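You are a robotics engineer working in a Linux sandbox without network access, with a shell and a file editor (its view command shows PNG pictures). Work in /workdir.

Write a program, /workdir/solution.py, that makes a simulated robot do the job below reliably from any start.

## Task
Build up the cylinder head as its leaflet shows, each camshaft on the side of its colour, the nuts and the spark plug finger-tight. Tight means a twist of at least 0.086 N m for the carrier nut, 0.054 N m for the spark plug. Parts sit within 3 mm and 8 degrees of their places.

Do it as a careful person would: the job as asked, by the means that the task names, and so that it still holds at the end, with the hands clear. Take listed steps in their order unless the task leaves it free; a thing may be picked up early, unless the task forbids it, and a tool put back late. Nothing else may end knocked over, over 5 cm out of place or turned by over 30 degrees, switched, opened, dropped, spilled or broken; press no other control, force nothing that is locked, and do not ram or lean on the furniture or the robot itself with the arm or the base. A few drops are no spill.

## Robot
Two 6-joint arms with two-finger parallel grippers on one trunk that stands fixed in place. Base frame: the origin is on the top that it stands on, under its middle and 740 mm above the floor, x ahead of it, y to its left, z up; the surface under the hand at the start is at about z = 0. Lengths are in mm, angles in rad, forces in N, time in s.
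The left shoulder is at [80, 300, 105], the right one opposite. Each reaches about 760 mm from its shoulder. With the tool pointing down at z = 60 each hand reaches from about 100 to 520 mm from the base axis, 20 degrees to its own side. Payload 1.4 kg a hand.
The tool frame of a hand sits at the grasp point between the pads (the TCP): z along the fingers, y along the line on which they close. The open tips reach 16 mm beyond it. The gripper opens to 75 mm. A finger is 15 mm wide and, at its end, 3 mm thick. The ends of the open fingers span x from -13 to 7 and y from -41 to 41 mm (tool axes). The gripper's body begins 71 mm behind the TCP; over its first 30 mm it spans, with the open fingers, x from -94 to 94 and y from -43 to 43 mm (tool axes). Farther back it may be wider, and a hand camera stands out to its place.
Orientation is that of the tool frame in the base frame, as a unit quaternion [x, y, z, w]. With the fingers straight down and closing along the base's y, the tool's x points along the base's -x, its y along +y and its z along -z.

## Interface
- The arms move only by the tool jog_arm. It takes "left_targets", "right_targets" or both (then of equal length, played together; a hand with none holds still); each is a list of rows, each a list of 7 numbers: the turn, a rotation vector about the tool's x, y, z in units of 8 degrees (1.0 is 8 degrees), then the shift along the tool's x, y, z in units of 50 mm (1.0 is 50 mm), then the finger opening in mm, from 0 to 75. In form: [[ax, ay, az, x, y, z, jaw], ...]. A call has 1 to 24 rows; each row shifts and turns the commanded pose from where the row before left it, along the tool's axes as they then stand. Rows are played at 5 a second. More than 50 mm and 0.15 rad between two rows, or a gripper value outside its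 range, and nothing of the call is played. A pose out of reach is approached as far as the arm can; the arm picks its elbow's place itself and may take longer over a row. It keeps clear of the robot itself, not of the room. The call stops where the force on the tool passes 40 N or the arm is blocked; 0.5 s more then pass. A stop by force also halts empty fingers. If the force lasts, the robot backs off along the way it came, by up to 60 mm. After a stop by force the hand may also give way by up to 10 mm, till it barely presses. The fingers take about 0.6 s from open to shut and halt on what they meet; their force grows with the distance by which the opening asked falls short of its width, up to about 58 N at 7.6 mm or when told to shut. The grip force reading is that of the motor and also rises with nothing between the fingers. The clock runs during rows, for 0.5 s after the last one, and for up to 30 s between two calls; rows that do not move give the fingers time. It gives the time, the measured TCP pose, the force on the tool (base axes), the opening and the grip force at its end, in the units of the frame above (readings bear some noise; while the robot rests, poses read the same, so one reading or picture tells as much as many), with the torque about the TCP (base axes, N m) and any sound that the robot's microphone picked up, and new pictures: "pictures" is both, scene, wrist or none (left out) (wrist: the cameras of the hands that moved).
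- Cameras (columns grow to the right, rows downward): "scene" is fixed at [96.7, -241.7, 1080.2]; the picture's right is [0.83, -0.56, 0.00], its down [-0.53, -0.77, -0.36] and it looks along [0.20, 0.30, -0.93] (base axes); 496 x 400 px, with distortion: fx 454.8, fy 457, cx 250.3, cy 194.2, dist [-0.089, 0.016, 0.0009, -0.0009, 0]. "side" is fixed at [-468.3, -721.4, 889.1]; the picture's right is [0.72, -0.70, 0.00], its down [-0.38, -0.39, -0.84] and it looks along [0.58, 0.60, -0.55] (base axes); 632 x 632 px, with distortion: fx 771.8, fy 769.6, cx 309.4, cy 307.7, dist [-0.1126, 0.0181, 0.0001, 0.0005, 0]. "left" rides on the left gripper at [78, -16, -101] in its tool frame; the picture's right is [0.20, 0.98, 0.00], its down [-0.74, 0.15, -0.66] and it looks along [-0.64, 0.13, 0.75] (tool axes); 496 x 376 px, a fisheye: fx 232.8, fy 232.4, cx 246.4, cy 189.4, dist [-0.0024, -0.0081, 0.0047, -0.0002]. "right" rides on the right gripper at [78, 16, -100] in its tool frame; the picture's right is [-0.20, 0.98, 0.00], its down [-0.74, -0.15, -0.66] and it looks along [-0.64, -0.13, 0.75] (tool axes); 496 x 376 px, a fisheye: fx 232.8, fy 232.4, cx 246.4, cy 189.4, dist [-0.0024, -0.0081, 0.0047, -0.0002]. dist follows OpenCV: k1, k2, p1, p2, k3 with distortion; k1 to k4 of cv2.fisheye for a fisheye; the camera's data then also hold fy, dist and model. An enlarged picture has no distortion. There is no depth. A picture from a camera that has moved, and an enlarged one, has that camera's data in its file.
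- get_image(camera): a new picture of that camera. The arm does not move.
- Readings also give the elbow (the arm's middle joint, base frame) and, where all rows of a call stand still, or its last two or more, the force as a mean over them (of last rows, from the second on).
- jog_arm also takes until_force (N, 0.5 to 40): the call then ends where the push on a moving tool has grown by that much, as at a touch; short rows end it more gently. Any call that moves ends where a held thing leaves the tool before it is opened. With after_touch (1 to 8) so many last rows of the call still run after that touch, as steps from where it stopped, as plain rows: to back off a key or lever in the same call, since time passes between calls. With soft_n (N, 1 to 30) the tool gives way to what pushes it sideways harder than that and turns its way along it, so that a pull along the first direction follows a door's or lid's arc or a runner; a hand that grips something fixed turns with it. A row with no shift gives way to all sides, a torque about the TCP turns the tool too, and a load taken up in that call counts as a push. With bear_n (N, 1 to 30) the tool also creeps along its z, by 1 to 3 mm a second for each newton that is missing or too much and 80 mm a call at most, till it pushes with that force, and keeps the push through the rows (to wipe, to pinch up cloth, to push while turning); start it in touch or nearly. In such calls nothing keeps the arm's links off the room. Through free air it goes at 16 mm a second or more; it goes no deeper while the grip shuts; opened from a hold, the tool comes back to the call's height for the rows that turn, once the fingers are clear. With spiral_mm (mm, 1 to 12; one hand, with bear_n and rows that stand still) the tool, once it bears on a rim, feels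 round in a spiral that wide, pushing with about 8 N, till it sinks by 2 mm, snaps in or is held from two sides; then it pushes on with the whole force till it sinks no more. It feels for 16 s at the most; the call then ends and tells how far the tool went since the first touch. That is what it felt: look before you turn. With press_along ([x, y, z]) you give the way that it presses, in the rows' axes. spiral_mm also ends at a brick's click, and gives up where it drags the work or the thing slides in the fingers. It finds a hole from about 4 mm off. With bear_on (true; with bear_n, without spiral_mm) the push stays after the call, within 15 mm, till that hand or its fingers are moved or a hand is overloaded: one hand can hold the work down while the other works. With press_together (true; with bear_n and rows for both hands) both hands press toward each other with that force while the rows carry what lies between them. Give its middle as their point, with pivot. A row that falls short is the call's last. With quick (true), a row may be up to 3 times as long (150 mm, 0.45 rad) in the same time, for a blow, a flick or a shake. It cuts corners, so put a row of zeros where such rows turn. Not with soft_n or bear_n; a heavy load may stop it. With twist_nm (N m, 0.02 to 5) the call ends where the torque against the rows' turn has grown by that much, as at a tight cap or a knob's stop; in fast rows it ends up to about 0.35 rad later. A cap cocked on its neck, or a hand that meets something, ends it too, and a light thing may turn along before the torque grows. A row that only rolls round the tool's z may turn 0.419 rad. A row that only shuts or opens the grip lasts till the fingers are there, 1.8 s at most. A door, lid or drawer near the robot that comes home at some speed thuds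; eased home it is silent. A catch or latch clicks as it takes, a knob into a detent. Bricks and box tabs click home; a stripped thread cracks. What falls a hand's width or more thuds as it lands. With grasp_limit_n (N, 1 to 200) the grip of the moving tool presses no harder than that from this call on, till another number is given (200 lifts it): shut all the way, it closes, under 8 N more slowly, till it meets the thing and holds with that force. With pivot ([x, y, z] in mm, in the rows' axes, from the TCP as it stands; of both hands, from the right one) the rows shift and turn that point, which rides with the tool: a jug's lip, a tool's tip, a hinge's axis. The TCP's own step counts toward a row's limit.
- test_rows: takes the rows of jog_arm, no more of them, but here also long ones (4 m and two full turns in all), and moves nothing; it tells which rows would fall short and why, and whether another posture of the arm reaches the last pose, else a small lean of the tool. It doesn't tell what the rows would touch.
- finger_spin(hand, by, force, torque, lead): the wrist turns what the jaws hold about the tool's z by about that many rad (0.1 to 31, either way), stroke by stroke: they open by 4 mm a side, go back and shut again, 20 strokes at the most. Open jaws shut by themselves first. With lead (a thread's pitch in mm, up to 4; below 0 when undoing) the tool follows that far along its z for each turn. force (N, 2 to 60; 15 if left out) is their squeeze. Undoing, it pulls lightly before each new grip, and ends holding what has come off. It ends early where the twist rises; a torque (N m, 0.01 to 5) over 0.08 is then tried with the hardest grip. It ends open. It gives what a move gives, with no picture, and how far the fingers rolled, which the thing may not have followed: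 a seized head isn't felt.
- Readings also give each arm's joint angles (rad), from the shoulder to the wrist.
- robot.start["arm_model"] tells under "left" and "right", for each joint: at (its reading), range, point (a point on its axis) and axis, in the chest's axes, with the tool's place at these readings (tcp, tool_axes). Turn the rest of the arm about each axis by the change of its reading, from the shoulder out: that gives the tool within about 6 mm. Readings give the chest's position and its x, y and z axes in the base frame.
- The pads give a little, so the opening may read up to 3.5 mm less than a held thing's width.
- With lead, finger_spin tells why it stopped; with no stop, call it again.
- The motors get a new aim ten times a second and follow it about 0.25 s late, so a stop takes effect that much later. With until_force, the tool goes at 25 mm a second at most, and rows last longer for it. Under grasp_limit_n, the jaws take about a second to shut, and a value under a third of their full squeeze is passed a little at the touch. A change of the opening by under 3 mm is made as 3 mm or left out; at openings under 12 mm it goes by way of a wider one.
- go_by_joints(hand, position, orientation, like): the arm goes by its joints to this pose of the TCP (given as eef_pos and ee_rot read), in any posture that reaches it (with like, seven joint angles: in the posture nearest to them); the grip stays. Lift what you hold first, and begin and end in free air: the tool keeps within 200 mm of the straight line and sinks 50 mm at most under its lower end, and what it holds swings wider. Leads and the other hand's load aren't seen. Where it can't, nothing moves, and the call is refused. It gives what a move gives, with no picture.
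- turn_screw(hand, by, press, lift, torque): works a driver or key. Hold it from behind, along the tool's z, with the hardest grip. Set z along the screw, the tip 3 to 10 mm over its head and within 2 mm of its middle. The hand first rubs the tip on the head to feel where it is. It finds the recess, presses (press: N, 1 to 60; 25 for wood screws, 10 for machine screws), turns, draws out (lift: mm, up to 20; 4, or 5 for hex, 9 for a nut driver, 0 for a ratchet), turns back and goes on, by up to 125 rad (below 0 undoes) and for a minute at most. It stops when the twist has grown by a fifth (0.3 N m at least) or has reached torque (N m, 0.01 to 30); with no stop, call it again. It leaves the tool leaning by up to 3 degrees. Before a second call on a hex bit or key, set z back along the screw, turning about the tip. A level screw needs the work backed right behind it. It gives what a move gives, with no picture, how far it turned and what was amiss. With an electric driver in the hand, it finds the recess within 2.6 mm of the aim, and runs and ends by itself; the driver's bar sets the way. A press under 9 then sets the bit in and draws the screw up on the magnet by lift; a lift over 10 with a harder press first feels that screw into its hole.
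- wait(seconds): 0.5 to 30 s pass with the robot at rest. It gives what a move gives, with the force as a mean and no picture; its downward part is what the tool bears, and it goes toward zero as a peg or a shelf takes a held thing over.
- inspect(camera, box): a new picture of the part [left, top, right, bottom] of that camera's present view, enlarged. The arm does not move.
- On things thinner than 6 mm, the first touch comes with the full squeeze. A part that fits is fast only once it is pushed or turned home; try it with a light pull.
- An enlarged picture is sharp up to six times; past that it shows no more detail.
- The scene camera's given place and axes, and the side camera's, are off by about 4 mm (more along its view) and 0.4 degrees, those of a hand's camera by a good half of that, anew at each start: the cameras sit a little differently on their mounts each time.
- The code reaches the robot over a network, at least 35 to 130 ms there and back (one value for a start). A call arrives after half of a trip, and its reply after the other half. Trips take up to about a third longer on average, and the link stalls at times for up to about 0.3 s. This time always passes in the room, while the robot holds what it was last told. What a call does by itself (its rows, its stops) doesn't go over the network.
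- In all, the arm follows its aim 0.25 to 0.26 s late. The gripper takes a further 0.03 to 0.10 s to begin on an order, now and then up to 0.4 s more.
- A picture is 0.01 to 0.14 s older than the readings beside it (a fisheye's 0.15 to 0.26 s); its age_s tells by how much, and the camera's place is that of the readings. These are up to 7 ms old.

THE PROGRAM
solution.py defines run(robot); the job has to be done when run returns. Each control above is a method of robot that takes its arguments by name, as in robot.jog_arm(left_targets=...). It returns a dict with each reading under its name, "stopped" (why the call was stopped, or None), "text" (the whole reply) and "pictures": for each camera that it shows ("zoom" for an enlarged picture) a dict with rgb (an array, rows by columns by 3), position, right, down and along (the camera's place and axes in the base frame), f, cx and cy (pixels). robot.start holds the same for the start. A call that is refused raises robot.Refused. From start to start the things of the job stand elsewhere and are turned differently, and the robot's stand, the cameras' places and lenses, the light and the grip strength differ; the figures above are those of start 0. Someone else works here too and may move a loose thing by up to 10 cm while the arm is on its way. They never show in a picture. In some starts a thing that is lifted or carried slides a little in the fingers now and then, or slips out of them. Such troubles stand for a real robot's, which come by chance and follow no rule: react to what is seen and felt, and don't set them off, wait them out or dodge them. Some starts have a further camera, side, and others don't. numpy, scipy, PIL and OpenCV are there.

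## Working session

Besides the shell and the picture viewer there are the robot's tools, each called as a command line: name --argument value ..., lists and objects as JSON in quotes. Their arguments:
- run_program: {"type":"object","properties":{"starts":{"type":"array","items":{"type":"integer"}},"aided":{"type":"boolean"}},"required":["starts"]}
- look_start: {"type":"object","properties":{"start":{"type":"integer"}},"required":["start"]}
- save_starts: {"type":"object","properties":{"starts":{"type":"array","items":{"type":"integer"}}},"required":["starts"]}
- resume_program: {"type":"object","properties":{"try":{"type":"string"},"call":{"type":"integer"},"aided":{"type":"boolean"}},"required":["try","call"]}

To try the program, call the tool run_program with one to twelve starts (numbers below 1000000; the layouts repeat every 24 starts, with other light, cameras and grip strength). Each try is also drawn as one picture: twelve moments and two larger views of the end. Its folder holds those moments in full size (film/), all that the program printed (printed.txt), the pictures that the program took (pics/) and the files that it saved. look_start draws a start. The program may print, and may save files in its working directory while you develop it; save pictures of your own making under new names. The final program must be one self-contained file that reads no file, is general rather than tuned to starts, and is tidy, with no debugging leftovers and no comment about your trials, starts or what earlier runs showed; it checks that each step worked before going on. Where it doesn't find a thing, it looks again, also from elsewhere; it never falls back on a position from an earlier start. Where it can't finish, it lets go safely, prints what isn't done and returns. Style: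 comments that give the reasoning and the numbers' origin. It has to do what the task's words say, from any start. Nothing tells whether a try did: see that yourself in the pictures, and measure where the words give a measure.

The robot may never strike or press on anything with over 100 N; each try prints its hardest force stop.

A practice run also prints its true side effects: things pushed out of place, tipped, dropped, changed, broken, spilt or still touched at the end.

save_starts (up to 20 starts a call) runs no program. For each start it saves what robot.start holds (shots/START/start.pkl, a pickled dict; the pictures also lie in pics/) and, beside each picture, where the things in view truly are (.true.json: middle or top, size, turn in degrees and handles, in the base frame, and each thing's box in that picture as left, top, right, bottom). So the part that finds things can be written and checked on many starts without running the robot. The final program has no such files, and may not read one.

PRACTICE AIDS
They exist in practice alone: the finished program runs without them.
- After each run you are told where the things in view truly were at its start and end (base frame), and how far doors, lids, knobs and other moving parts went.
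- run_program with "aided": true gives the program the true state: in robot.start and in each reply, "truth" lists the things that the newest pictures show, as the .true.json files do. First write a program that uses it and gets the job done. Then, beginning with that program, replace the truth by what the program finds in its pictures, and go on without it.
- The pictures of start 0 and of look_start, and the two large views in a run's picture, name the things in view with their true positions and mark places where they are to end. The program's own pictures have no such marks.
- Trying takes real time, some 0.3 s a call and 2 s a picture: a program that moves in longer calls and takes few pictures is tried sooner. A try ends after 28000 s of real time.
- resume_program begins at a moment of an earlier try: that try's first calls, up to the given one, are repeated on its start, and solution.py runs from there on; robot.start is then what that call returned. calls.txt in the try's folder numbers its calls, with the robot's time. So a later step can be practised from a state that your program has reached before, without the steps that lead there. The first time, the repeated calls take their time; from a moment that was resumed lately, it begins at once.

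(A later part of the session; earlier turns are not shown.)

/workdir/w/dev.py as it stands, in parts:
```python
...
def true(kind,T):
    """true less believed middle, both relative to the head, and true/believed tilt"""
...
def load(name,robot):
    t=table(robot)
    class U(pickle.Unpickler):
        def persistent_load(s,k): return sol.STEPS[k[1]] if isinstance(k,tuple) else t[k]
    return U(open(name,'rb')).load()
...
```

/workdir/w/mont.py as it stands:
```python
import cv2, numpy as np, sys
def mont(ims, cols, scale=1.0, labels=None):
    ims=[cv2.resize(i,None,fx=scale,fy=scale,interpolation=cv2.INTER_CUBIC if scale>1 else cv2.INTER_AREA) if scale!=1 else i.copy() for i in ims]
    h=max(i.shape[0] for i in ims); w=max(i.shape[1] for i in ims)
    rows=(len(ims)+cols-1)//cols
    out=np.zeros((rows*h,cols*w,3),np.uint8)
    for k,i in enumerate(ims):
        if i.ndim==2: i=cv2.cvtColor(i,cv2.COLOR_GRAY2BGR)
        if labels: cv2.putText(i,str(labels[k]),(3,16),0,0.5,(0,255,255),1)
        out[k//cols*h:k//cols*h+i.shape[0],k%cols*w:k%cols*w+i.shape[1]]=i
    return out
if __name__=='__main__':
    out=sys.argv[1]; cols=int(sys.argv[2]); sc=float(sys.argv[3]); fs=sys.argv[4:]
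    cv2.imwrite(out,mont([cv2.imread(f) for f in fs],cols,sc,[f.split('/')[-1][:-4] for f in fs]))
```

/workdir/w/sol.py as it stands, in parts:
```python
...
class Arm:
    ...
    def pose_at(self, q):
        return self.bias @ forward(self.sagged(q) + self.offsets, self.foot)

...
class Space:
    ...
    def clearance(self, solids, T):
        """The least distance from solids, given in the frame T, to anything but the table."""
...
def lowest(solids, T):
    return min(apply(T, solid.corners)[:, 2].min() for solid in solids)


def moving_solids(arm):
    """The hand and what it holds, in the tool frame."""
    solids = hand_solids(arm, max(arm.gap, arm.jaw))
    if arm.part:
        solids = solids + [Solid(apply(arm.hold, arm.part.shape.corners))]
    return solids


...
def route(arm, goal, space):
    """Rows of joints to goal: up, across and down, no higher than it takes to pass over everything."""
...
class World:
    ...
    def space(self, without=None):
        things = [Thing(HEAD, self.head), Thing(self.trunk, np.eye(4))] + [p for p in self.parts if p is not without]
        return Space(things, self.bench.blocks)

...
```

```bash
cd /workdir; cat src/25_models.py src/30_view.py
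```

```text
# ---------------------------------------------------------------------------
# The kit, measured from enlarged pictures. The head's frame lies on the table
# under the spark plug, x toward the INLET label, y toward the sprockets.
# ---------------------------------------------------------------------------
PLATE_HALF, PLATE_TOP, DECK_TOP = 88.0, 10.0, 60.0
VALVE_X, VALVE_Y, GUIDE_TOP, VALVE_TOP = 38.0, 19.0, 75.0, 79.3
BOSS_TOP = 73.0
WALL_Y, WALL_TOP = 52.0, 98.0
STUD_X, STUD_TOP = 61.0, 129.0
LOBE_BASE, LOBE_NOSE, LOBE_RISE = 13.7, 6.2, 13.9     # two radii, and how far their centres are apart
SIGNS = (-1, 1)


def head_shape():
    s = Shape(3.0)
    s.solids.append(Solid([(a * x, b * y, z) for a in SIGNS for b in SIGNS for z in (0, PLATE_TOP)
                           for x, y in ((PLATE_HALF, 82), (82, PLATE_HALF))]))
    s.box((-73, -62, 0), (73, 62, DECK_TOP))
    s.cylinder(np.eye(4), 12.8, DECK_TOP, BOSS_TOP, (False, True))
    s.arc(shift(z=BOSS_TOP), 5.3)
    saddle = 10.35
    for a in SIGNS:
        s.line((a * PLATE_HALF, -78, 9.4), (a * PLATE_HALF, 78, 9.4))
        s.line((-78, a * PLATE_HALF, 9.4), (78, a * PLATE_HALF, 9.4))
        s.line(*[(a * x, y, DECK_TOP) for x, y in ((59, -25), (59, 25), (71, 25), (71, -25), (59, -25))])
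        y0, y1 = a * WALL_Y - 8, a * WALL_Y + 8
        s.arc(shift(0, a * WALL_Y, WALL_TOP), 5.45)
        s.box((-71, y0, DECK_TOP), (71, y1, WALL_TOP - saddle))
        for x0, x1 in ((-71, -VALVE_X - saddle), (saddle - VALVE_X, VALVE_X - saddle), (VALVE_X + saddle, 71)):
            s.box((x0, y0, DECK_TOP), (x1, y1, WALL_TOP))
            s.line(*[(x, y, WALL_TOP) for x, y in ((x0, y0), (x1, y0), (x1, y1), (x0, y1), (x0, y0))])
        for b in SIGNS:
            s.prism(shift(b * 77, a * 77), 7.5, PLATE_TOP, 16, 6)
            s.cylinder(shift(b * STUD_X, a * WALL_Y), 3.85, WALL_TOP, STUD_TOP, (False, True))
            for y in (y0, y1):
                s.arc(shift(b * VALVE_X, y, WALL_TOP) @ rot_x(np.pi / 2), saddle, np.pi, 2 * np.pi)
            valve = shift(b * VALVE_X, a * VALVE_Y)
            s.cylinder(valve, 17.3, DECK_TOP, GUIDE_TOP, (False, True))
            s.arc(valve @ shift(z=GUIDE_TOP), 13.4)
            s.cylinder(valve, 9.45, VALVE_TOP - 3, VALVE_TOP, (False, True))
    return s


def tappet_shape(spacing):
    """Origin under the open end."""
    s = Shape(spacing)
    s.cylinder(np.eye(4), 13.0, 0, 21.4)
    s.arc(shift(z=22), 12.5)
    return s


def dowel_shape(spacing):
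    s = Shape(spacing)
    s.cylinder(np.eye(4), 5.0, 1.0, 22.8)
    for z in (0, 24):
        s.arc(shift(z=z), 3.8)
    s.prism(np.eye(4), 3.7, 0, 24)
    return s


def nut_shape(spacing):
    """Origin under the flange, two corners of the hexagon on x."""
    s = Shape(spacing)
    s.cylinder(np.eye(4), 8.1, 0, 1.6)
    s.extrusion(np.eye(4), polygon(7.4, 6), 1.6, 10.4)
    s.arc(shift(z=11), 4.85)
    return s


def plug_shape(spacing):
    """Origin at the end of the thread. The hexagon may stand any way, so it has no edges here."""
    s = Shape(spacing)
    s.cylinder(np.eye(4), 4.95, 0, 12.2, (True, False))
    s.cylinder(np.eye(4), 7.5, 12.2, 21.7, (True, False))
    s.prism(np.eye(4), 9.1, 21.7, 30.5)
    s.prism(np.eye(4), 5.3, 30.5, 65)
    s.cylinder(np.eye(4), 5.3, 35, 61, (False, False))
    for z in (39.75, 41.65):                     # the green ring
        s.arc(shift(z=z), 5.42)
    s.cylinder(np.eye(4), 3.0, 65.6, 72.6, (True, False))
    s.arc(shift(z=73), 2.6)
    return s


def carrier_shape(spacing):
    """Origin under the dowel hole, x along the bar."""
    s = Shape(spacing)
    length, width, top, saddle = 69.7, 7.92, 18.0, 10.4
    s.box((-length, -width, 0), (length, width, top))
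    s.line(*[(a * length, b * width, top) for a, b in ((1, 1), (1, -1), (-1, -1), (-1, 1), (1, 1))])
    s.arc(shift(z=top), 5.55)
    for a in SIGNS:
        s.arc(shift(a * STUD_X, 0, top), 4.65)
        s.line((a * length, -width, 0), (a * length, width, 0))
        for x in (9.0, 52.4):                    # where the machined pads end
            s.line(*[(a * x, b * width, z) for b, z in ((-1, 0), (-1, top), (1, top), (1, 0))])
        for y in (-width, width):
            s.arc(shift(a * VALVE_X, y) @ rot_x(np.pi / 2), saddle, 0, np.pi)
            s.line((a * length, y, 0), (a * (VALVE_X + saddle), y, 0))
            s.line((0, y, 0), (a * (VALVE_X - saddle), y, 0))
    return s


def camshaft_shape(spacing, any_roll=False):
    """Origin midway between the journals, y toward the sprocket, z toward the lobes' noses.

    With any_roll it has only those edges that stay as it rolls about its axis.
    """
    s = Shape(spacing)
    axis = rot_x(-np.pi / 2) @ rot_z(-np.pi / 2)
    for radius, y0, y1 in ((8.0, -63, 70.3), (10.0, -61, -43.4), (8.3, -5.6, 5.6),
                           (12.5, 40.8, 42.5), (10.0, 43.4, 61), (12.5, 61.9, 63.6)):
        s.cylinder(axis, radius, y0, y1)
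    base, nose, rise = LOBE_BASE, LOBE_NOSE, LOBE_RISE
    flank = np.arccos((base - nose) / rise)
    lobe = [(base * np.cos(a), base * np.sin(a)) for a in np.linspace(flank, 2 * np.pi - flank, 14)]
    lobe += [(rise + nose * np.cos(a), nose * np.sin(a)) for a in np.linspace(-flank, flank, 7)]
    for y in (-VALVE_Y, VALVE_Y):
        s.cylinder(axis, base, y - 6, y + 6, (any_roll, any_roll))
        if not any_roll:
            s.extrusion(axis, lobe, y - 6, y + 6, uprights=False)
    s.prism(axis, 7.5, 76.2, 81)
    if any_roll:
        s.cylinder(axis, 24.0, 70.3, 76.2)
        return s
    s.prism(axis, 25.5, 70.3, 76.2, 26)
    for y in (70.3, 76.2):
        for a, b in polygon(14.85, 4, np.pi / 4):
            s.arc(axis @ shift(a, b, y), 4.1)
        for tooth, side in itertools.product(range(26), SIGNS):
            s.line(*apply(axis @ rot_z(np.pi / 2 + tooth * np.pi / 13), [(22.4, side * 1.9, y), (25.5, side * 0.5, y)]))
    bolt = apply(axis, [(a, b, 81) for a, b in polygon(6.9, 6, np.pi / 2)])
    s.line(*bolt, bolt[0])
    return s


def rectangle(half_x, half_y):
    return [(-half_x, -half_y), (half_x, -half_y), (half_x, half_y), (-half_x, half_y)]


def rack_shape(spacing):
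    """The camshafts' rest: a plate with four V-blocks."""
    s = Shape(spacing)
    s.extrusion(np.eye(4), rectangle(66, 66), 0, 6, uprights=False)
    for a, b, c in itertools.product(SIGNS, repeat=3):
        s.extrusion(shift(a * 42, b * 52) @ rot_x(np.pi / 2),
                    [(0, 6), (c * 17, 6), (c * 17, 31), (c * 11, 31), (0, 19.5)], -6, 6)
    return s


def stand_shape(spacing):
    """The spark plug's stand: two plates with three bosses."""
    s = Shape(spacing)
    s.extrusion(np.eye(4), rectangle(56, 19), 0, 6, uprights=False)
    s.extrusion(np.eye(4), rectangle(52, 15), 6, 11, uprights=False)
    for x in (-38, 0, 38):
        s.cylinder(shift(x), 11.6, 11, 23, (False, True))
        s.arc(shift(x, 0, 23), 5.4)
    return s


# The fingers are flat blades. Each row is a height (tool z), how far the blade reaches back
# there (tool x) and its thickness; the front edge stays at x = 6.6.
TIP_Z, BLADE_FRONT = 15.5, 6.6
BLADE = ((TIP_Z, -6.5, 2.4), (-10, -28.5, 6.9), (-31, -52, 15.5), (-46, -82, 22), (-62, -94, 23))


@lru_cache(maxsize=None)
def hand_shape(gap):
    """The gripper at an opening, in its tool frame."""
    s = Shape(1.5)
    for side in SIGNS:
        def place(x, out, z):
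            return x, side * (gap / 2 + out), z
        for rows in zip(BLADE, BLADE[1:]):
            s.solids.append(Solid([place(x, out, z) for z, back, thick in rows
                                   for x in (back, BLADE_FRONT) for out in (0, thick)]))
        s.line(place(6.7, 2.13, 14.8), place(6.7, 6.5, -8.2))
        s.line(place(6.7, 9.15, -17.2), place(6.7, 18.95, -39.2))
        s.line(place(-5, 0, TIP_Z), place(5, 0, TIP_Z))
        s.line(place(-6.7, 0, 14.8), place(-25.3, 0, -9.2))
    s.box((-96, -44, -101), (10, 44, -60))
    s.box((-80, -36, -260), (-8, 36, -101))
    return s


@lru_cache(maxsize=None)
def camera_solid(name):
    """The hand's camera and its stalk, which stand out on the tool's +x side."""
    y = -16 if name == "left" else 16
    cube = [(78 + a, y + b, -105 + c) for a in (-18, 18) for b in (-18, 18) for c in (-18, 18)]
    return Solid(cube + [(-20, b, c) for b in (-10, 10) for c in (-101, -125)])

# ---------------------------------------------------------------------------
# Pictures, and fitting shapes to their edges.
# ---------------------------------------------------------------------------
def camera_pose(picture):
    axes = np.array([picture["right"], picture["down"], picture["along"]], float).T
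    u, _, vt = np.linalg.svd(axes)
    return pose(u @ vt, picture["position"])


class View:
    """An enlarged picture (a pinhole view) and the best known pose of its camera."""
    DIRECTIONS = 12

    def __init__(self, picture, camera, screens=()):
        self.rgb = np.asarray(picture["rgb"])
        self.f = float(picture["f"])
        self.centre = np.array([picture["cx"], picture["cy"]], float)
        self.size = np.array(self.rgb.shape[1::-1])
        self.camera = camera
        self.screens = list(screens)          # (shape, pose) of what may stand in the way
        # The root evens out the contrast of edges in shadow and in light.
        tone = cv2.GaussianBlur(np.sqrt(self.rgb.astype(np.float32) * 255), (0, 0), 0.7)
        self.gx = cv2.Scharr(tone, cv2.CV_32F, 1, 0, scale=1 / 32)
        self.gy = cv2.Scharr(tone, cv2.CV_32F, 0, 1, scale=1 / 32)
        self._maps = {}

    def masked(self, shrink, wanted):
        """A smaller view without screens, which has edges only where the table is wanted and not hidden."""
        size = self.size // shrink
        cx, cy = (self.centre + 0.5) / shrink - 0.5
        rgb = cv2.resize(self.rgb[:shrink * size[1], :shrink * size[0]], size, interpolation=cv2.INTER_AREA)
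        view = View({"rgb": rgb, "f": self.f / shrink, "cx": cx, "cy": cy}, self.camera)
        pixels = np.stack(np.meshgrid(*[(np.arange(64) + 0.5) * n / 64 for n in size]), axis=-1)
        points = view.on_plane(pixels.reshape(-1, 2), PLATE_TOP + 4)
        shown = (self.unhidden(points) & wanted(points)).reshape(64, 64).astype(np.uint8)
        view.mask = cv2.resize(cv2.dilate(shown, np.ones((3, 3))), size, interpolation=cv2.INTER_NEAREST)
        view.gx, view.gy = view.gx * view.mask[..., None], view.gy * view.mask[..., None]
        return view

    def project(self, points):
        local = apply(inv(self.camera), points)
        return self.centre + self.f * local[..., :2] / np.maximum(local[..., 2:], 1e-3)

    def inside(self, pixels, margin=2):
        return ((pixels >= margin) & (pixels <= self.size - 1 - margin)).all(axis=-1)

    def ray(self, pixels):
        xy = (np.asarray(pixels, float) - self.centre) / self.f
        return unit(np.concatenate([xy, np.ones_like(xy[..., :1])], axis=-1)) @ self.camera[:3, :3].T

    def on_plane(self, pixels, z):
        eye, ray = self.camera[:3, 3], self.ray(pixels)
        return eye + ray * (z - eye[2]) / np.minimum(ray[..., 2:], -1e-3)

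    def scale(self, point):
        """Pixels to the millimetre at a point."""
        return self.f / max(apply(inv(self.camera), point)[2], 1e-3)

    def colours(self, points, measure):
        """A measure of the colour at each of some points; 0 outside the picture."""
        pixels = self.project(np.reshape(points, (1, -1, 3))).astype(np.float32)
        return measure(cv2.remap(self.rgb, pixels, None, cv2.INTER_LINEAR)[0])

    def unhidden(self, points):
        return unhidden(self.screens, self.camera[:3, 3], points)

    def outline(self, shape, T):
        """A shape's visible edge samples: own points, pixels, and normals in the picture."""
        points, tangents = shape.edges(apply(inv(T), self.camera[:3, 3]))
        world = apply(T, points)
        pixels = self.project(world)
        along = unit(self.project(world + 0.1 * tangents @ T[:3, :3].T) - pixels)
        keep = self.inside(pixels)
        keep[keep] = self.unhidden(world[keep])
        return points[keep], pixels[keep], along[keep, ::-1] * (1, -1)

    def _slopes(self, pixels):
        flat = pixels.reshape(len(pixels), -1, 2).astype(np.float32)
        return [cv2.remap(g, flat, None, cv2.INTER_LINEAR).reshape(*pixels.shape[:-1], 3)
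                for g in (self.gx, self.gy)]

    def nearest_edges(self, pixels, normals, reach):
        """For each sample the offset of the best edge along its normal, and its strength (0..1)."""
        steps = np.arange(-reach - 0.5, reach + 0.75, 0.5)
        tangents = normals[:, ::-1] * (-1, 1)
        grid = (pixels[:, None, None] + steps[:, None, None] * normals[:, None, None]
                + np.array([-1.5, 0, 1.5])[:, None] * tangents[:, None, None])
        gx, gy = (g.mean(axis=2) for g in self._slopes(grid))
        across = norm(gx * normals[:, None, :1] + gy * normals[:, None, 1:])
        along = norm(gx * tangents[:, None, :1] + gy * tangents[:, None, 1:])
        before, at, after = across[:, :-2], across[:, 1:-1], across[:, 2:]
        # An edge counts by how far its slope across outweighs twice its slope along;
        # the grain of the pictures reaches about 2.
        clear = np.maximum(at - 2 * along[:, 1:-1] - 1.5, 0)
        strength = np.where((at >= before) & (at > after), clear / (clear + 4), 0)
        best = np.argmax(strength * np.exp(-0.5 * (steps[1:-1] / (0.7 * reach)) ** 2), axis=1)
        i = np.arange(len(best)), best
        bend = np.minimum(before[i] - 2 * at[i] + after[i], -1e-6)
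        return steps[1:-1][best] + np.clip(0.25 * (before[i] - after[i]) / bend, -0.5, 0.5), strength[i]

    def support(self, shape, T, within=0.3):
        """The share of a shape's visible samples with an edge within so many mm, and their count."""
        _, pixels, normals = self.outline(shape, T)
        if len(pixels) < 8:
            return 0.0, len(pixels)
        reach = max(1.0, round(2 * within * self.scale(T[:3, 3])) / 2)
        _, strength = self.nearest_edges(pixels, normals, reach)
        return float(np.minimum(strength / 0.4, 1).mean()), len(pixels)

    def edge_maps(self, spread):
        """For each direction, how much better an edge of it is near a pixel than is usual there."""
        if spread not in self._maps:
            maps = []
            xx, xy, yy = ((a * b).sum(axis=2) for a, b in
                          ((self.gx, self.gx), (self.gx, self.gy), (self.gy, self.gy)))
            disc = cv2.getStructuringElement(cv2.MORPH_ELLIPSE, (2 * spread + 1,) * 2)
            for k in range(self.DIRECTIONS):
                c, s = math.cos(k * np.pi / self.DIRECTIONS), math.sin(k * np.pi / self.DIRECTIONS)
                across = np.maximum(c * c * xx + 2 * c * s * xy + s * s * yy, 0)
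                clear = np.maximum(np.sqrt(across) - 2 * np.sqrt(np.maximum(xx + yy - across, 0)) - 1.5, 0)
                near = cv2.GaussianBlur(cv2.dilate(clear / (clear + 4), disc), (0, 0), 0.5 + spread / 2)
                maps.append(near - 0.7 * cv2.blur(near, (12 * spread + 9,) * 2))
            self._maps[spread] = np.array(maps)
        return self._maps[spread]

    def slide(self, shape, T, reach, spread):
        """How well the outline fits at each shift of up to reach pixels: an array, rows down."""
        _, pixels, normals = self.outline(shape, T)
        score = np.zeros((2 * reach + 1,) * 2, np.float32)
        maps = self.edge_maps(spread)
        kinds = np.round(np.arctan2(normals[:, 1], normals[:, 0]) * self.DIRECTIONS / np.pi).astype(int)
        for (x, y), kind in zip(np.round(pixels).astype(int), kinds % self.DIRECTIONS):
            x0, y0 = max(x - reach, 0), max(y - reach, 0)
            part = maps[kind, y0:y + reach + 1, x0:x + reach + 1]
            x0, y0 = x0 - x + reach, y0 - y + reach
            score[y0:y0 + part.shape[0], x0:x0 + part.shape[1]] += part
        return score / max(len(pixels), 8)


def peaks(score, count, apart):
    """The best local maxima of a score map as (value, (x, y) from the map's middle)."""
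    tops = np.argwhere(score >= cv2.dilate(score, np.ones((2 * apart + 1,) * 2, np.uint8)))
    values = score[tuple(tops.T)]
    return [(float(values[i]), tops[i, ::-1] - np.array(score.shape[::-1]) // 2)
            for i in np.argsort(-values)[:count]]


def doubt(T, spread, frame=None):
    """Covariance of a pose in its own axes, from three shifts and three turns in another frame's."""
    if frame is None:
        frame = pose(None, T[:3, 3])
    rel = inv(T) @ frame
    carry = np.zeros((6, 6))
    carry[:3, :3] = carry[3:, 3:] = rel[:3, :3]
    carry[:3, 3:] = np.cross(rel[:3, 3], rel[:3, :3].T).T
    return carry @ np.diag(np.square(spread)) @ carry.T


def fit(views, shape, T, covariance, reaches, start=None):
    """Move a shape onto the edges in some views.

    T is where it is expected and covariance how far off that may be; reaches are the distances
    in mm over which edges are sought, round by round. Gives the pose and its information matrix
    from the pictures alone.
    """
    prior = np.linalg.inv(covariance)
    now = T if start is None else start
    information = np.zeros((6, 6))
    for reach in reaches:
        slopes, misses, weights, widths = [], [], [], []
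        for view in views:
            points, pixels, normals = view.outline(shape, now)
            if len(points) < 6:
                continue
            in_pixels = max(1.5, round(2 * reach * view.scale(now[:3, 3])) / 2)
            miss, strength = view.nearest_edges(pixels, normals, in_pixels)
            to_camera = inv(view.camera) @ now
            local = apply(to_camera, points)
            pull = np.c_[normals, -(normals * local[:, :2]).sum(axis=1) / local[:, 2]]
            pull = (pull * view.f / local[:, 2:]) @ to_camera[:3, :3]
            slopes.append(np.c_[pull, np.cross(points, pull)])
            misses.append(miss)
            weights.append(strength)
            widths.append(np.full(len(miss), max(0.5, in_pixels / 4)))
        if not slopes:
            break
        slopes, misses, weights, widths = map(np.concatenate, (slopes, misses, weights, widths))
        off, step = to_step(inv(T) @ now), np.zeros(6)
        for slack in (4, 2, 1, 1, 1):
            w = weights / (1 + ((misses - slopes @ step) / (slack * widths)) ** 2) ** 2 / (2 * widths) ** 2
            information = slopes.T @ (slopes * w[:, None])
            step = np.linalg.solve(information + prior, slopes.T @ (w * misses) - prior @ off)
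        now = now @ from_step(step)
    return now, information


def search(view, shape, guesses, reach, covariance, anchor=(0, 0, 0), level=True, keep=4, fine=True):
    """Find a shape within reach (mm) of one of some poses: (support, pose, information), best first.

    The outline is slid over the picture and the best few places are fitted. With level the
    shape slides at its height, else square to the line of sight. anchor is its middle.
    """
    found, eye = [], view.camera[:3, 3]
    for T in guesses:
        middle = apply(T, anchor)
        scale = view.scale(middle)
        spread = int(np.clip(round(0.6 * scale), 1, 4))
        for value, offset in peaks(view.slide(shape, T, int(reach * scale) + 1, spread), keep, 2 * spread + 1):
            pixel = view.project(middle) + offset
            moved = view.on_plane(pixel, middle[2]) if level else eye + view.ray(pixel) * norm(middle - eye)
            found.append((value, shift(*(moved - middle)) @ T, max(1.0, 2.5 / scale)))
    results = []
    for _, T, wide in sorted(found, key=lambda f: -f[0])[:keep]:
        reaches = wide * np.array([2, 1.5, 1, 0.6, 0.4, 0.3] if fine else [1.5, 1, 0.6])
        T, information = fit([view], shape, T, covariance(T), reaches)
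        results.append((view.support(shape, T)[0], T, information))
    return sorted(results, key=lambda r: -r[0])


def raw_pixels(lens, local):
    """Where points in a camera's frame lie in its plain, distorted picture."""
    off_axis, k = norm(local[..., :2])[..., None] + 1e-9, lens["dist"]
    if lens["model"] == "fisheye":
        a = np.arctan2(off_axis, local[..., 2:])
        radius = a * (1 + k[0] * a ** 2 + k[1] * a ** 4 + k[2] * a ** 6 + k[3] * a ** 8)
    else:
        a = np.minimum(off_axis / np.maximum(local[..., 2:], 1e-3), 1.2)
        radius = a * (1 + k[0] * a ** 2 + k[1] * a ** 4)
    return local[..., :2] / off_axis * radius * (lens["f"], lens["fy"]) + (lens["cx"], lens["cy"])


def enlarge(robot, name, camera, point, radius):
    """An enlarged picture of a ball round a point, or None if little of it is in view."""
    lens = robot.start["pictures"][name]
    local = apply(inv(camera), point)
    across = turn_onto(EZ, unit(local))[:3, :2]
    rim = raw_pixels(lens, local + polygon(radius, 16) @ across.T)
    size = lens["rgb"].shape[1::-1]
    low, high = np.clip(rim.min(axis=0), 0, size), np.clip(rim.max(axis=0) + 1, 0, size)
    if local[2] <= 0 or (high - low < np.maximum(0.4 * np.ptp(rim, axis=0), 12)).any():
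        return None
    return robot.inspect(camera=name, box=[int(v) for v in (*low, *high)])["pictures"]["zoom"]


def in_sight(robot, name, camera, points, margin):
    """Which points lie in a camera's plain picture, by a margin of pixels."""
    lens = robot.start["pictures"][name]
    local = apply(inv(camera), points)
    pixels, size = raw_pixels(lens, local), np.array(lens["rgb"].shape[1::-1])
    return (local[:, 2] > 0) & ((pixels > margin) & (pixels < size - margin)).all(axis=1)
```

```bash
cd /workdir/w; cat dev.py; cat summ.sh lg.sh E; ls; cat ../solution.py
```

```text
"""development wrapper: logging, overlays, snapshots"""
import sys,pickle,time,os,io,re,glob,traceback
sys.path.insert(0,'/workdir/w')
os.environ.setdefault('OMP_NUM_THREADS','1')
import numpy as np,cv2,viz,sol
cv2.setNumThreads(1)
np.set_printoptions(precision=1,suppress=True,linewidth=200)
class Rec:
    def __init__(s,robot): s.r=robot;s.start=robot.start;s.Refused=robot.Refused;s.n=0;s.clock=0;s.f=open('rec.pkl','wb');s.wait=0;s.truth=None
    def __getattr__(s,name):
        def call(**k):
            s.n+=1;t=time.time()
            try: r=getattr(s.r,name)(**k)
            except s.r.Refused as e: log('REFUSED',name,str(e)[:200]);raise
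            s.wait+=time.time()-t;s.clock=r.get('clock',s.clock)
            pickle.dump((s.n,name,k,{a:b for a,b in r.items() if a!='pictures'}),s.f);s.f.flush()
            if r.get('truth'): s.truth=r['truth'];J[0] and note(s.truth)
            if r.get('stopped') : log('STOPPED',r['stopped'])
            if name!='test_rows':
                for l in r['text'].split('\n'):
                    if re.search('sound|hear|thud|click|crack|reach|short',l): log('TEXT',l[:200])
            return r
        return call
R=[None];N=[0];F=[None];T0=time.time()
def fmt(a): return f'{a:.2f}' if isinstance(a,(float,np.floating)) else re.sub(r'\s+',' ',str(a)).replace('[ ','[') if not isinstance(a,str) else a
def log(*a):
    if a[0]=='  paint': return
    if F[0] is None: F[0]=open('log.txt','w')
    F[0].write(f'{R[0].n if R[0] else 0} '+' '.join(map(fmt,a))+'\n');F[0].flush()
def show(view,items,label=''):
    os.makedirs('dbg',exist_ok=True);n=R[0].n
    cv2.imwrite(f'dbg/{n:04d}_{label.split()[0]}.jpg',viz.draw(view,items,1.2,f'{n} {label}'),[1,85])
    pickle.dump((dict(rgb=cv2.imencode('.png',view.rgb)[1],f=view.f,cx=view.centre[0],cy=view.centre[1]),view.camera,[T for _,T in items]),open(f'dbg/{n:04d}.pkl','wb')) if KEEP and label.split()[0] in KEEP else None
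KEEP=()
NAMES={'tappet':('bucket tappet',(0,0,11)),'spark plug':('spark plug',(0,0,36.5)),'dowel':('dowel pin',(0,0,12)),'carrier':('cam carrier',(0,0,9)),'nut':('carrier nut',(0,0,5.5)),'camshaft':('t camshaft',(0,9,0))}
J=[None]
def true(kind,T):
    """true less believed middle, both relative to the head, and true/believed tilt"""
    t=R[0].truth
    if not t: return ''
    t=t['things'] if isinstance(t,dict) else t
    if kind.name not in NAMES: return ''
    name,mid=NAMES[kind.name];head=J[0].world.head
    real=min([(365,80),(365,130),(365,380)],key=lambda h:sol.norm(h-head[:2,3]))
    if sol.norm(real-head[:2,3])>30: real=head[:2,3]
    p=sol.apply(sol.inv(head)@T,mid);c=[x for x in t if name in x['name']]
    if not c: return 'T?'
    x=min(c,key=lambda x:sol.norm(np.array(x['centre'])-(*real,0)-p));q=np.array(x['centre'])-(*real,0)
    return f"| T {fmt(q)} off {fmt((q-p).round(1))} tilt {x['tilt']}/{np.degrees(np.arccos(min(1,T[2,2]))):.0f}"
sol.true=true
def stuck(arm,goal,space):
    os.makedirs('snap',exist_ok=True);J[0].stuck=(arm,goal,space)
    for a in J[0].arms: a.reply={k:v for k,v in a.reply.items() if k!='pictures'}
    dump(J[0],f'snap/stuck{R[0].n}.pkl');del J[0].stuck
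sol.stuck=stuck
sol.log,sol.show=log,show
def table(robot):
    t={'robot':robot}
    for k in sol.KINDS: t[k.name]=k;t[k.name+'.shape']=k.shape
    return t
def dump(job,name):
    ids={id(v):k for k,v in table(job.robot).items()};ids.update({id(s):('step',i) for i,s in enumerate(sol.STEPS)})
    class P(pickle.Pickler):
        def persistent_id(s,o): return ids.get(id(o))
    with open(name,'wb') as f: P(f).dump((job,job.robot.n))
def load(name,robot):
    t=table(robot)
    class U(pickle.Unpickler):
        def persistent_load(s,k): return sol.STEPS[k[1]] if isinstance(k,tuple) else t[k]
    return U(open(name,'rb')).load()
def snap(job):
    os.makedirs('snap',exist_ok=True)
    for a in job.arms: a.reply={k:v for k,v in a.reply.items() if k!='pictures'}
    dump(job,f'snap/{job.robot.n}.pkl');log('SNAP',f'clock {job.robot.clock:.0f} real {time.time()-T0:.0f} cpu {time.process_time():.0f}')
def start(robot,resume=None):
    r=R[0]=Rec(robot)
    if not resume:
        pickle.dump(robot.start,open('start.pkl','wb'));return sol.Job(r)
    run=os.path.dirname(os.path.dirname(resume));r.start=pickle.load(open(run+'/start.pkl','rb'));pickle.dump(r.start,open('start.pkl','wb'))
    job,r.n=load(resume,r);return job
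LAST={}
def note(t):
    t=t['things'] if isinstance(t,dict) else t
    for x in t:
        if 't camshaft' in x['name']:
            v=(x['tilt'],)
            if LAST.get(x['name'],(0,))!=v and x['centre'][2]<100 and x['centre'][2]>96 and not any(a.part and a.part.kind is sol.CAMSHAFT for a in J[0].arms): log('    TRUE',x['name'][:4],x['centre'],x['tilt']);LAST[x['name']]=v
def final(): return str(LAST)
def number(): return int(re.search(r'start(\d+)',os.getcwd())[1])
def main(robot,resume=None,steps=15):
    job=J[0]=start(robot,resume)
    try:
        if not resume:
            job.begin();snap(job)
            import dettest;log('SURVEY',dettest.compare(job.world,number()))
        while len(job.done)<steps:
            job.install(sol.STEPS[len(job.done)]);snap(job)
        if steps==15: job.park()
        msg='END ok'
    except Exception as e: msg='END FAIL '+(str(e) if isinstance(e,(sol.Trouble,sol.Impasse)) else traceback.format_exc()[-700:])
    log('FINAL',final());log(msg);print(msg,len(job.done),f'calls {job.robot.n} real {time.time()-T0:.0f} cpu {time.process_time():.0f}')
#!/bin/bash
# brief account of runs: calls at each step, troubles
for d in "$@"; do echo -n "$(basename $d): "; awk '/SURVEY/{$1="";printf "%s; ",substr($0,1,80)} /STEP/{printf "%s@%s ",$3,$1} /TROUBLE|STOPPED|TEXT|REFUSED|cal failed/{n=$1;$1="";$2="";if($0!=p)printf "[%s%s] ",n,substr($0,1,44);else printf "+";p=$0} /deliver \[/{printf "(relay) "} /FINAL|END/{$1="";printf "%s",substr($0,1,90)} END{print ""}' $d/log.txt; done
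#!/bin/bash
# lg.sh run from to [exclude regex]
awk -v a=$2 -v b=$3 '$1>=a && $1<=b' /workdir/runs/$1/log.txt | grep -v -E "${4:-loose|resid|  head|SNAP|best|turn }" | sed -E 's/ +/ /g' | cut -c1-${W:-150}
#!/bin/bash
# run an edit script from stdin, then rebuild
cd /workdir/w; { echo "from ed import *"; cat; } > /tmp/e.py; PYTHONPATH=. python /tmp/e.py && ../build.sh && python -c "import dev"
E
__pycache__
ba.py
benchviz.py
cal1.py
cal2.py
cal3.pkl
cal9.pkl
camfit.py
camfit2.py
camfit3.py
carfit.py
dbg.py
dettest.py
dev.py
ed.py
ex.py
final.py
fing.py
fingfit.py
fits.py
fr.py
fr2.py
grid.py
headfit.py
headfit2.py
heads.pkl
heads.py
hf.pkl
hf2.pkl
kin0.py
lay.py
leaf.py
lg.sh
m.png
m2.png
m3.png
mont.py
plot.py
plugfit.py
prof.py
rackfit.py
rect.py
scenes0.png
scenes12.png
selfR.npy
sol.py
steps.pkl
stuck.py
summ.sh
t.py
tau.npy
tr.py
tri.py
viz.py
import sys; sys.path.insert(0,'/workdir/w')
import dev
def run(robot): dev.main(robot,)
```

```bash
cd /workdir/w; grep -n "STEP 7" -A 90 ../runs/034_start12/log.txt | cut -c1-210 | grep -v "    z " | head -90
```

```text
288:445 STEP 7 camshaft
289-445  fetch camshaft [479. 608. 34.] left grasp 191 3.57 8.04
290-449    best [(0, 0.69), (180, 0.6), (-152, 0.55), (-14, 0.54), (28, 0.55), (-166, 0.55), (152, 0.54), (166, 0.56), (-28, 0.53), (-139, 0.55)]
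291-449    part 0.69 [0.86 0.43 1.77] [0.14 -0.19 0.01] | T [118. 230. 34.] off [-0.2 -0.7 -2. ] tilt 0/0
292-455    best [(0, 0.69), (180, 0.62), (-167, 0.59), (166, 0.59), (-14, 0.59), (-139, 0.58), (-153, 0.59), (14, 0.55), (152, 0.57), (27, 0.56)]
293-455    part 0.69 [0.36 0.07 0.79] [0.1 -0.16 -0.08] | T [118. 230. 34.] off [-0.6 -0.7 -2.7] tilt 0/0
294-465    grasp [0.38 0.24 -0.56] gap 27.40 49.80
295-466    load [0. -17.84 -1.44 -1.96 0. 0. ]
296-467    loose 0.24 0.31 [-0.19 -3.12 3.42 -5.72 1.4 -0.67]
297-467    held 0.24 0.17 27.40 [3.32 0.03 8.31 0.76 0.28 -0.6 ] | T [115. 230. 47.] off [-0.6 -0.3 2.4] tilt 11/1
298-467  deliver seat 2.54 0.00 -0.03
299-470    head 0.88 456 [0.11 -0.6 0.33]
300-471    loose 0.20 0.27 [-4.8 -5.26 -10.59 -5.52 -3.23 -0.13]
301-471    held 0.20 0.14 27.40 [0.23 0.35 -0.2 -0.08 -0.11 0.66] | T [30. 6. 123.] off [-0.2 -0.3 -6.6] tilt 14/2
302-479    head 0.83 236 [-0.28 -0.18 -0.18]
303-479    aim [0.35 0.29 0.15] [-0.72 -0.07 0.04]
304-480     dip 4.00 [-0.36 -0.88 7.92] | T [37. 9. 103.] off [-0.7 0.9 -3. ] tilt 6/1
307-482    unload [-0.67 -12.15 -5.62 -10.05 -24.5 -2.9 ] [-3.49 1.95 -2.44 -1.76 0.57 -2.24]
308-483     TRUE blue [402.0, 389.0, 98.0] 8
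309-484    risen [-1.83 1.42 40.22]
310-485    head 0.83 282 [-0.35 -0.09 -0.61]
311-486    best [(-8, 0.71), (172, 0.67), (158, 0.63), (-175, 0.63), (-22, 0.6), (19, 0.59), (-161, 0.61), (130, 0.62), (5, 0.6), (-147, 0.59)]
312-486    part 0.71 [-0.03 0.91 -1.19] [-0.43 -7.71 0.18] | T [37. 9. 98.] off [-0.6 -0.3 -0.5] tilt 8/8
313-486   confirm camshaft [-0.42 0.3 0.45] 8.29
314-486  fetch camshaft [400. 387. 98.] left grasp 191 7.75 12.15
315-489    head 0.86 501 [-0.37 -0.7 0.4 ]
316-490    best [(-8, 0.72), (172, 0.63), (158, 0.59), (-22, 0.59), (-147, 0.57), (-175, 0.57), (6, 0.57), (-160, 0.57), (20, 0.56), (144, 0.58)]
317-490    part 0.72 [-0.15 0.34 -0.15] [0.09 0.26 -0.04] | T [37. 9. 98.] off [-0.4 -0.6 -0.3] tilt 8/8
318-492    best [(-8, 0.72), (172, 0.65), (-174, 0.61), (6, 0.59), (-22, 0.61), (158, 0.62), (-160, 0.6), (-133, 0.58), (-146, 0.59), (144, 0.59)]
319-492    part 0.72 [0.19 -0.53 0.49] [-0. -0.07 0.05] | T [37. 9. 98.] off [-0.6 -0.1 -0.8] tilt 8/8
320-494    grasp [-0.73 0.35 -0.05] gap 27.40 49.70
321-495    load [0. 0. 0. 0. 0. 0.]
322-496    loose 0.28 0.32 [-0.06 -2.81 -0.02 -0.08 -0.43 0.29]
323-496    held 0.28 0.13 27.40 [3.51 -0.44 8.16 1.35 0.12 -0.92] | T [36. 9. 106.] off [-2.4 -0.7 3.4] tilt 12/12
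324-496  deliver seat 2.49 0.00 -0.03
325-497    head 0.88 380 [-0.82 -0.33 -0.49]
326-498    loose 0.28 0.32 [-0.21 -3.09 0.11 -0.14 -0.28 0.29]
327-498    held 0.28 0.15 27.40 [3.43 -0.61 8.06 1.08 0.22 -0.92] | T [36. 9. 106.] off [-1.6 -0.4 3.8] tilt 12/12
328-502    head 0.78 253 [1.06 0.84 0.25]
329-502    aim [-0.69 -0.82 -0. ] [-0.46 -0.07 0.16]
330-513    head 0.80 243 [-0.17 -0.12 0.39]
331-513    aim [-0.43 -0.31 -0.33] [-0.37 -0.15 0.17]
332-517    head 0.84 238 [0.11 0.37 0.04]
333-517    aim [-0.24 -0.22 -0.38] [-0.34 -0.25 0.3 ]
334-518     dip 4.00 [-0.23 1.52 7.03] | T [38. 9. 102.] off [0.2 -1.5 -3. ] tilt 6/1
337-520    unload [1.34 -0.84 -3.2 4. 9.09 -3.07] [-0.8 -0.5 1.92 1.95 -0.5 1.55]
338-521     TRUE blue [403.0, 388.0, 98.0] 6
339-522    risen [-0.95 -0.76 38.86]
340-523    head 0.81 286 [-0.54 -0.46 -0.73]
341-524    best [(6, 0.7), (-174, 0.63), (-160, 0.58), (172, 0.58), (158, 0.59), (-8, 0.56), (144, 0.56), (20, 0.57), (34, 0.57), (-147, 0.57)]
342-524    part 0.70 [-0.26 -0.73 -0.41] [-0.15 5.94 -0.31] | T [38. 8. 98.] off [-0.2 -0.1 -0.7] tilt 6/6
343-524   confirm camshaft [0.17 -0.93 0.75] 5.67
344-524  fetch camshaft [400. 386. 99.] left grasp 179 5.34 23.74
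345-527    head 0.87 479 [-0.1 -1. 0.65]
346-528    best [(6, 0.66), (-174, 0.6), (158, 0.57), (172, 0.57), (-146, 0.55), (-8, 0.56), (-22, 0.54), (-160, 0.56), (20, 0.54), (144, 0.54)]
347-528    part 0.66 [-0.08 0.31 -0.11] [0.09 0.36 0.1 ] | T [38. 8. 98.] off [-0.2 -0.4 -0.6] tilt 6/6
348-531    best [(6, 0.68), (-174, 0.66), (172, 0.57), (20, 0.56), (-146, 0.56), (158, 0.58), (-160, 0.55), (34, 0.55), (-133, 0.57), (-8, 0.57)]
349-531    part 0.68 [0.67 -0.77 0.69] [-0.05 -0.14 -0.08] | T [38. 8. 98.] off [-0.8 0.4 -1.3] tilt 6/6
350-532     TRUE blue [403.0, 388.0, 98.0] 7
351-533    grasp [0.54 0.5 -0.41] gap 27.20 50.10
352-534    load [0. 0. 0. 0. 0. 0.]
353-535    loose 0.32 0.36 [-0.89 -2.04 4.93 -5.13 5.02 -1.12]
354-535    held 0.32 0.14 27.40 [3.75 -0.59 8.9 5.21 0.34 -2.2 ] | T [37. 10. 107.] off [-2.2 0.5 3.9] tilt 11/3
355-535  deliver [479. 599. 34.] 2.79 0.00 -12.00
356-538 FINAL {'blue inlet camshaft': (7,)}
357-538 END FAIL e "/workdir/w/sol.py", line 2255, in deliver
358-    return self.set_down(station)
359-           ~~~~~~~~~~~~~^^^^^^^^^
360-  File "/workdir/w/sol.py", line 2237, in set_down
361-    self.examine(rack, 14)
362-    ~~~~~~~~~~~~^^^^^^^^^^
363-  File "/workdir/w/sol.py", line 2114, in examine
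364-    log("   part", support, part.middle - apply(before, kind.middle), to_step(inv(before) @ part.pose)[3:] / DEG, true(kind, part.pose))  # DEV
365-                                                                                                                  ~~~~^^^^^^^^^^^^^^^^^
366-  File "/workdir/w/dev.py", line 42, in true
367-    name,mid=NAMES[kind.name];head=J[0].world.head
368-             ~~~~~^^^^^^^^^^^
369-KeyError: 'camshaft rest'
370-
```

```bash
cd /workdir/w; cat stuck.py; cat lay.py | head -40; ls ../runs/034_start10/snap | head -20; ./lg.sh 034_start10 601 625 | head -30
```

```text
import dev,sys,pickle,os,time
from sol import *
class Rb:
    start=pickle.load(open(os.path.dirname(os.path.dirname(sys.argv[1]))+'/start.pkl','rb'))
    def test_rows(s,**k): return {'text':'every row'}
job,_=dev.load(sys.argv[1],Rb());arm,goal,space=job.stuck
solids=moving_solids(arm)
def room(q):
    T=arm.pose_at(q);return min(space.clearance(solids,T),lowest(solids,T))
print([(q.round(2).tolist(),arm.pose_at(q)[:3,3].round(),round(room(q),1)) for q in (arm.q,goal)])
t=time.time();r=route(arm,goal,space);print(time.time()-t)
for q in r: print(arm.pose_at(q)[:3,3].round(),round(room(q),1),end='; ')
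import json,glob,pickle,numpy as np,collections,cv2
from mont import mont
H=pickle.load(open('/workdir/w/heads.pkl','rb'))
def truth(s):
    out={}
    for f in glob.glob(f'/workdir/shots/{s%24}/pics/*.true.json'):
        for t in json.load(open(f))['things']: out[(t['name'],*t['centre'])]=t
    return list(out.values())
if __name__=='__main__':
    pts=collections.defaultdict(list)
    for s in range(24):
        T=truth(s);h=H[s][:2,3];c=collections.Counter(t['name'] for t in T)
        cam=json.load(open(f'/workdir/shots/{s}/pics/000_scene.json'))
        print(s,h.round(),np.round(cam['position']),'n',sum(v for k,v in c.items() if any(w in k for w in('cam','tapp','dowel pin','carrier','spark'))),[(t['name'][:5],t['tilt'],t['centre'][2]) for t in T if t['tilt'] and any(w in t['name'] for w in('cam','tapp','dowel pin','carrier','spark'))])
        for t in T: pts[t['name']].append((*(np.array(t['centre'][:2])-h),t['centre'][2]))
    for k,v in pts.items(): v=np.array(v);print(k,len(v),v.min(0).round(),v.max(0).round())
    cv2.imwrite('/tmp/m.jpg',mont([cv2.imread(f'/workdir/shots/{s}/pics/000_scene.png') for s in range(24)],6,.72,list(range(24))))
113.pkl
147.pkl
185.pkl
222.pkl
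357.pkl
381.pkl
416.pkl
601.pkl
79.pkl
stuck602.pkl
stuck604.pkl
stuck606.pkl
stuck608.pkl
stuck610.pkl
stuck612.pkl
stuck613.pkl
stuck614.pkl
stuck615.pkl
stuck616.pkl
stuck617.pkl
601 part 0.67 [-0.43 -1.15 -0.22] [-0.16 -2.97 -0.06] | T [38. 8. 98.] off [0.3 -0.7 -0.6] tilt 4/4
601 confirm camshaft [-0.33 -0.26 0.65] 3.57
601 STEP 8 camshaft
602 fetch camshaft [229. 277. 17.] left grasp 180 1.09 3.59
602 TROUBLE the left arm has no clear way
604 fetch camshaft [229. 277. 17.] left grasp 180 1.09 3.59
604 TROUBLE the left arm has no clear way
606 fetch camshaft [229. 277. 17.] left grasp 180 1.09 3.59
606 TROUBLE the left arm has no clear way
608 fetch camshaft [229. 277. 17.] left grasp 180 1.09 3.59
608 TROUBLE the left arm has no clear way
610 fetch camshaft [229. 277. 17.] left grasp 180 1.09 3.59
610 TROUBLE the left arm has no clear way
612 fetch camshaft [229. 277. 17.] left grasp 180 1.09 3.59
612 TROUBLE the left arm has no clear way
613 fetch camshaft [229. 277. 17.] left grasp 180 1.09 3.59
613 TROUBLE the left arm has no clear way
614 fetch camshaft [229. 277. 17.] left grasp 180 1.09 3.59
614 TROUBLE the left arm has no clear way
615 fetch camshaft [229. 277. 17.] left grasp 180 1.09 3.59
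615 TROUBLE the left arm has no clear way
616 fetch camshaft [229. 277. 17.] left grasp 180 1.09 3.59
616 TROUBLE the left arm has no clear way
617 fetch camshaft [229. 277. 17.] left grasp 180 1.09 3.59
617 TROUBLE the left arm has no clear way
618 fetch camshaft [229. 277. 17.] left grasp 180 1.09 3.59
618 TROUBLE the left arm has no clear way
619 fetch camshaft [229. 277. 17.] left grasp 180 1.09 3.59
619 TROUBLE the left arm has no clear way
620 fetch camshaft [229. 277. 17.] left grasp 180 1.09 3.59
```

```bash
cd /workdir/w; python - <<'EOF'
import json,glob,os
for s in range(24):
    fs=glob.glob(f'/workdir/shots/{s}/pics/*.true.json')
    seen={}
    for f in fs:
        t=json.load(open(f)); t=t['things'] if isinstance(t,dict) else t
        for x in t:
            if 't camshaft' in x['name'] or 'camshaft rest' in x['name'] or 'cam carrier' in x['name']: seen[x['name']]=x
    if s==0: print(list(seen.values())[0])
    print(s,' | '.join(f"{k[:4]}{k[-1] if 'carrier' in k else ''} {[round(v) for v in x['centre']]} t{x.get('turn')} r{x.get('tilt')}" for k,x in sorted(seen.items())))
EOF
```

```text
{'name': 'blue inlet camshaft', 'centre': [490.0, 107.0, 18.0], 'size': [144.0, 51.0, 51.0], 'yaw': -109.0, 'tilt': 7, 'foot_top_z': [-16.0, 52.0], 'box': [43, 132, 141, 208]}
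0 blue [490, 107, 18] tNone r7 | cam r [162, -38, 9] tNone r0 | red  [371, 313, 34] tNone r0
1 blue [439, 273, 34] tNone r0 | cam r [578, -214, 9] tNone r0 | red  [355, 276, 34] tNone r0
2 blue [353, 529, 34] tNone r0 | cam r [328, 233, 9] tNone r0 | red  [269, 532, 34] tNone r0
3 blue [503, 256, 34] tNone r0 | cam r [352, -124, 9] tNone r0 | red  [420, 260, 34] tNone r0
4 blue [510, 280, 34] tNone r0 | cam r [500, 18, 9] tNone r0 | red  [189, 2, 18] tNone r126
5 blue [400, 419, 34] tNone r0 | cam r [46, 130, 9] tNone r0 | red  [180, 300, 18] tNone r7
6 blue [433, 279, 34] tNone r0 | cam r [279, -94, 9] tNone r0 | red  [235, 288, 18] tNone r126
7 blue [493, 71, 18] tNone r7 | cam r [353, -119, 9] tNone r0 | red  [398, 259, 34] tNone r0
8 blue [408, 583, 34] tNone r0 | cam r [161, 182, 9] tNone r0 | red  [142, 580, 18] tNone r7
9 blue [452, 285, 34] tNone r0 | cam r [267, 226, 9] tNone r0 | red  [368, 285, 34] tNone r0
10 blue [466, 593, 34] tNone r0 | cam r [172, 169, 9] tNone r0 | red  [238, 290, 18] tNone r7
11 blue [457, 310, 34] tNone r0 | cam r [152, 98, 9] tNone r0 | cams [415, 300, 16] tNone r0 | red  [373, 307, 34] tNone r0
12 blue [483, 610, 34] tNone r0 | cam r [211, 435, 9] tNone r0 | red  [399, 611, 34] tNone r0
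13 blue [464, 295, 34] tNone r0 | cam r [267, -124, 9] tNone r0 | red  [223, 330, 18] tNone r126
14 blue [479, 290, 34] tNone r0 | cam r [462, -210, 9] tNone r0 | red  [215, 167, 18] tNone r7
15 blue [447, 353, 34] tNone r0 | cam r [138, -101, 9] tNone r0 | red  [131, 102, 18] tNone r7
16 blue [470, 258, 34] tNone r0 | cam r [299, -147, 9] tNone r0 | red  [192, 76, 18] tNone r7
17 blue [424, 604, 34] tNone r0 | cam r [399, 218, 9] tNone r0 | red  [340, 609, 34] tNone r0
18 blue [482, 602, 34] tNone r0 | cam r [361, 169, 9] tNone r0 | red  [163, 531, 18] tNone r126
19 blue [501, 315, 34] tNone r0 | cam r [316, -72, 9] tNone r0 | red  [418, 329, 34] tNone r0
20 blue [408, 588, 34] tNone r0 | cam r [204, 222, 9] tNone r0 | red  [324, 591, 34] tNone r0
21 blue [442, 257, 34] tNone r0 | cam r [335, -112, 9] tNone r0 | red  [358, 259, 34] tNone r0
22 blue [222, 107, 23] tNone r2 | cam r [279, -129, 9] tNone r0 | red  [428, 309, 34] tNone r0
23 blue [462, 292, 34] tNone r0 | cam r [381, -103, 9] tNone r0 | red  [221, 126, 23] tNone r2
```

```bash
cd /workdir/w; cat > /tmp/s.py <<'EOF'
import dev,sys,pickle,os,time
from sol import *
class Rb:
    start=pickle.load(open(os.path.dirname(os.path.dirname(sys.argv[1]))+'/start.pkl','rb'))
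    def test_rows(s,**k): return {'text':'every row'}
job,_=dev.load(sys.argv[1],Rb());arm,goal,space=job.stuck
solids=moving_solids(arm)
def room(q):
    T=arm.pose_at(q);return min(space.clearance(solids,T),lowest(solids,T))
print([(q.round(2).tolist(),arm.pose_at(q)[:3,3].round(),round(room(q),1)) for q in (arm.q,goal)])
try:
    r=route(arm,goal,space);print(len(r))
except Exception as e: print(repr(e))
EOF
PYTHONPATH=. python /tmp/s.py ../runs/034_start10/snap/stuck602.pkl;PYTHONPATH=. python /tmp/s.py ../runs/034_start10/snap/stuck613.pkl; python - <<'EOF'
import pickle
f=open('/workdir/runs/034_start10/rec.pkl','rb')
while True:
    try: n,name,k,r=pickle.load(f)
    except EOFError: break
    if 601<n<606: print(n,name,r['text'][:400].replace('\n',' / '))
EOF
```

```text
602 test_rows every row is in reach
603 jog_arm clock: 1225.9 / left_eef_pos: [403.4, 353.8, 169.9] / left_ee_rot: [0.699, -0.691, -0.081, -0.168] / left_ft_force: [-4.4, -0.1, -3.1] / left_moment: [0.01, -0.09, -0.02] / left_finger_gap: 39.1 / left_grip_force: 0.0 / left_joint angles: [-0.115, 0.168, 0.0, 1.454, 1.351, 1.908, 1.438] / left_elbow: [124.0, 307.0, 365.1] / right_eef_pos: [-131.3, -618.9, 227.3] / right_ee_rot: [0.846, 0.484, -0.198, 0.104] / right_ft_
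604 test_rows every row is in reach
605 jog_arm clock: 1229.0 / left_eef_pos: [406.7, 353.7, 191.9] / left_ee_rot: [0.699, -0.691, -0.082, -0.167] / left_ft_force: [-3.3, 0.4, -3.8] / left_moment: [0.01, -0.05, -0.03] / left_finger_gap: 39.1 / left_grip_force: 0.1 / left_joint angles: [-0.115, 0.208, 0.0, 1.314, 1.454, 1.908, 1.44] / left_elbow: [134.0, 308.2, 363.0] / right_eef_pos: [-131.3, -618.9, 227.3] / right_ee_rot: [0.846, 0.484, -0.198, 0.104] / right_ft_foTraceback (most recent call last):
  File "/tmp/s.py", line 1, in <module>
    import dev,sys,pickle,os,time
  File "/workdir/w/dev.py", line 5, in <module>
    import numpy as np,cv2,viz,sol
ModuleNotFoundError: No module named 'cv2'
Traceback (most recent call last):
  File "/tmp/s.py", line 1, in <module>
    import dev,sys,pickle,os,time
  File "/workdir/w/dev.py", line 5, in <module>
    import numpy as np,cv2,viz,sol
ModuleNotFoundError: No module named 'cv2'
```

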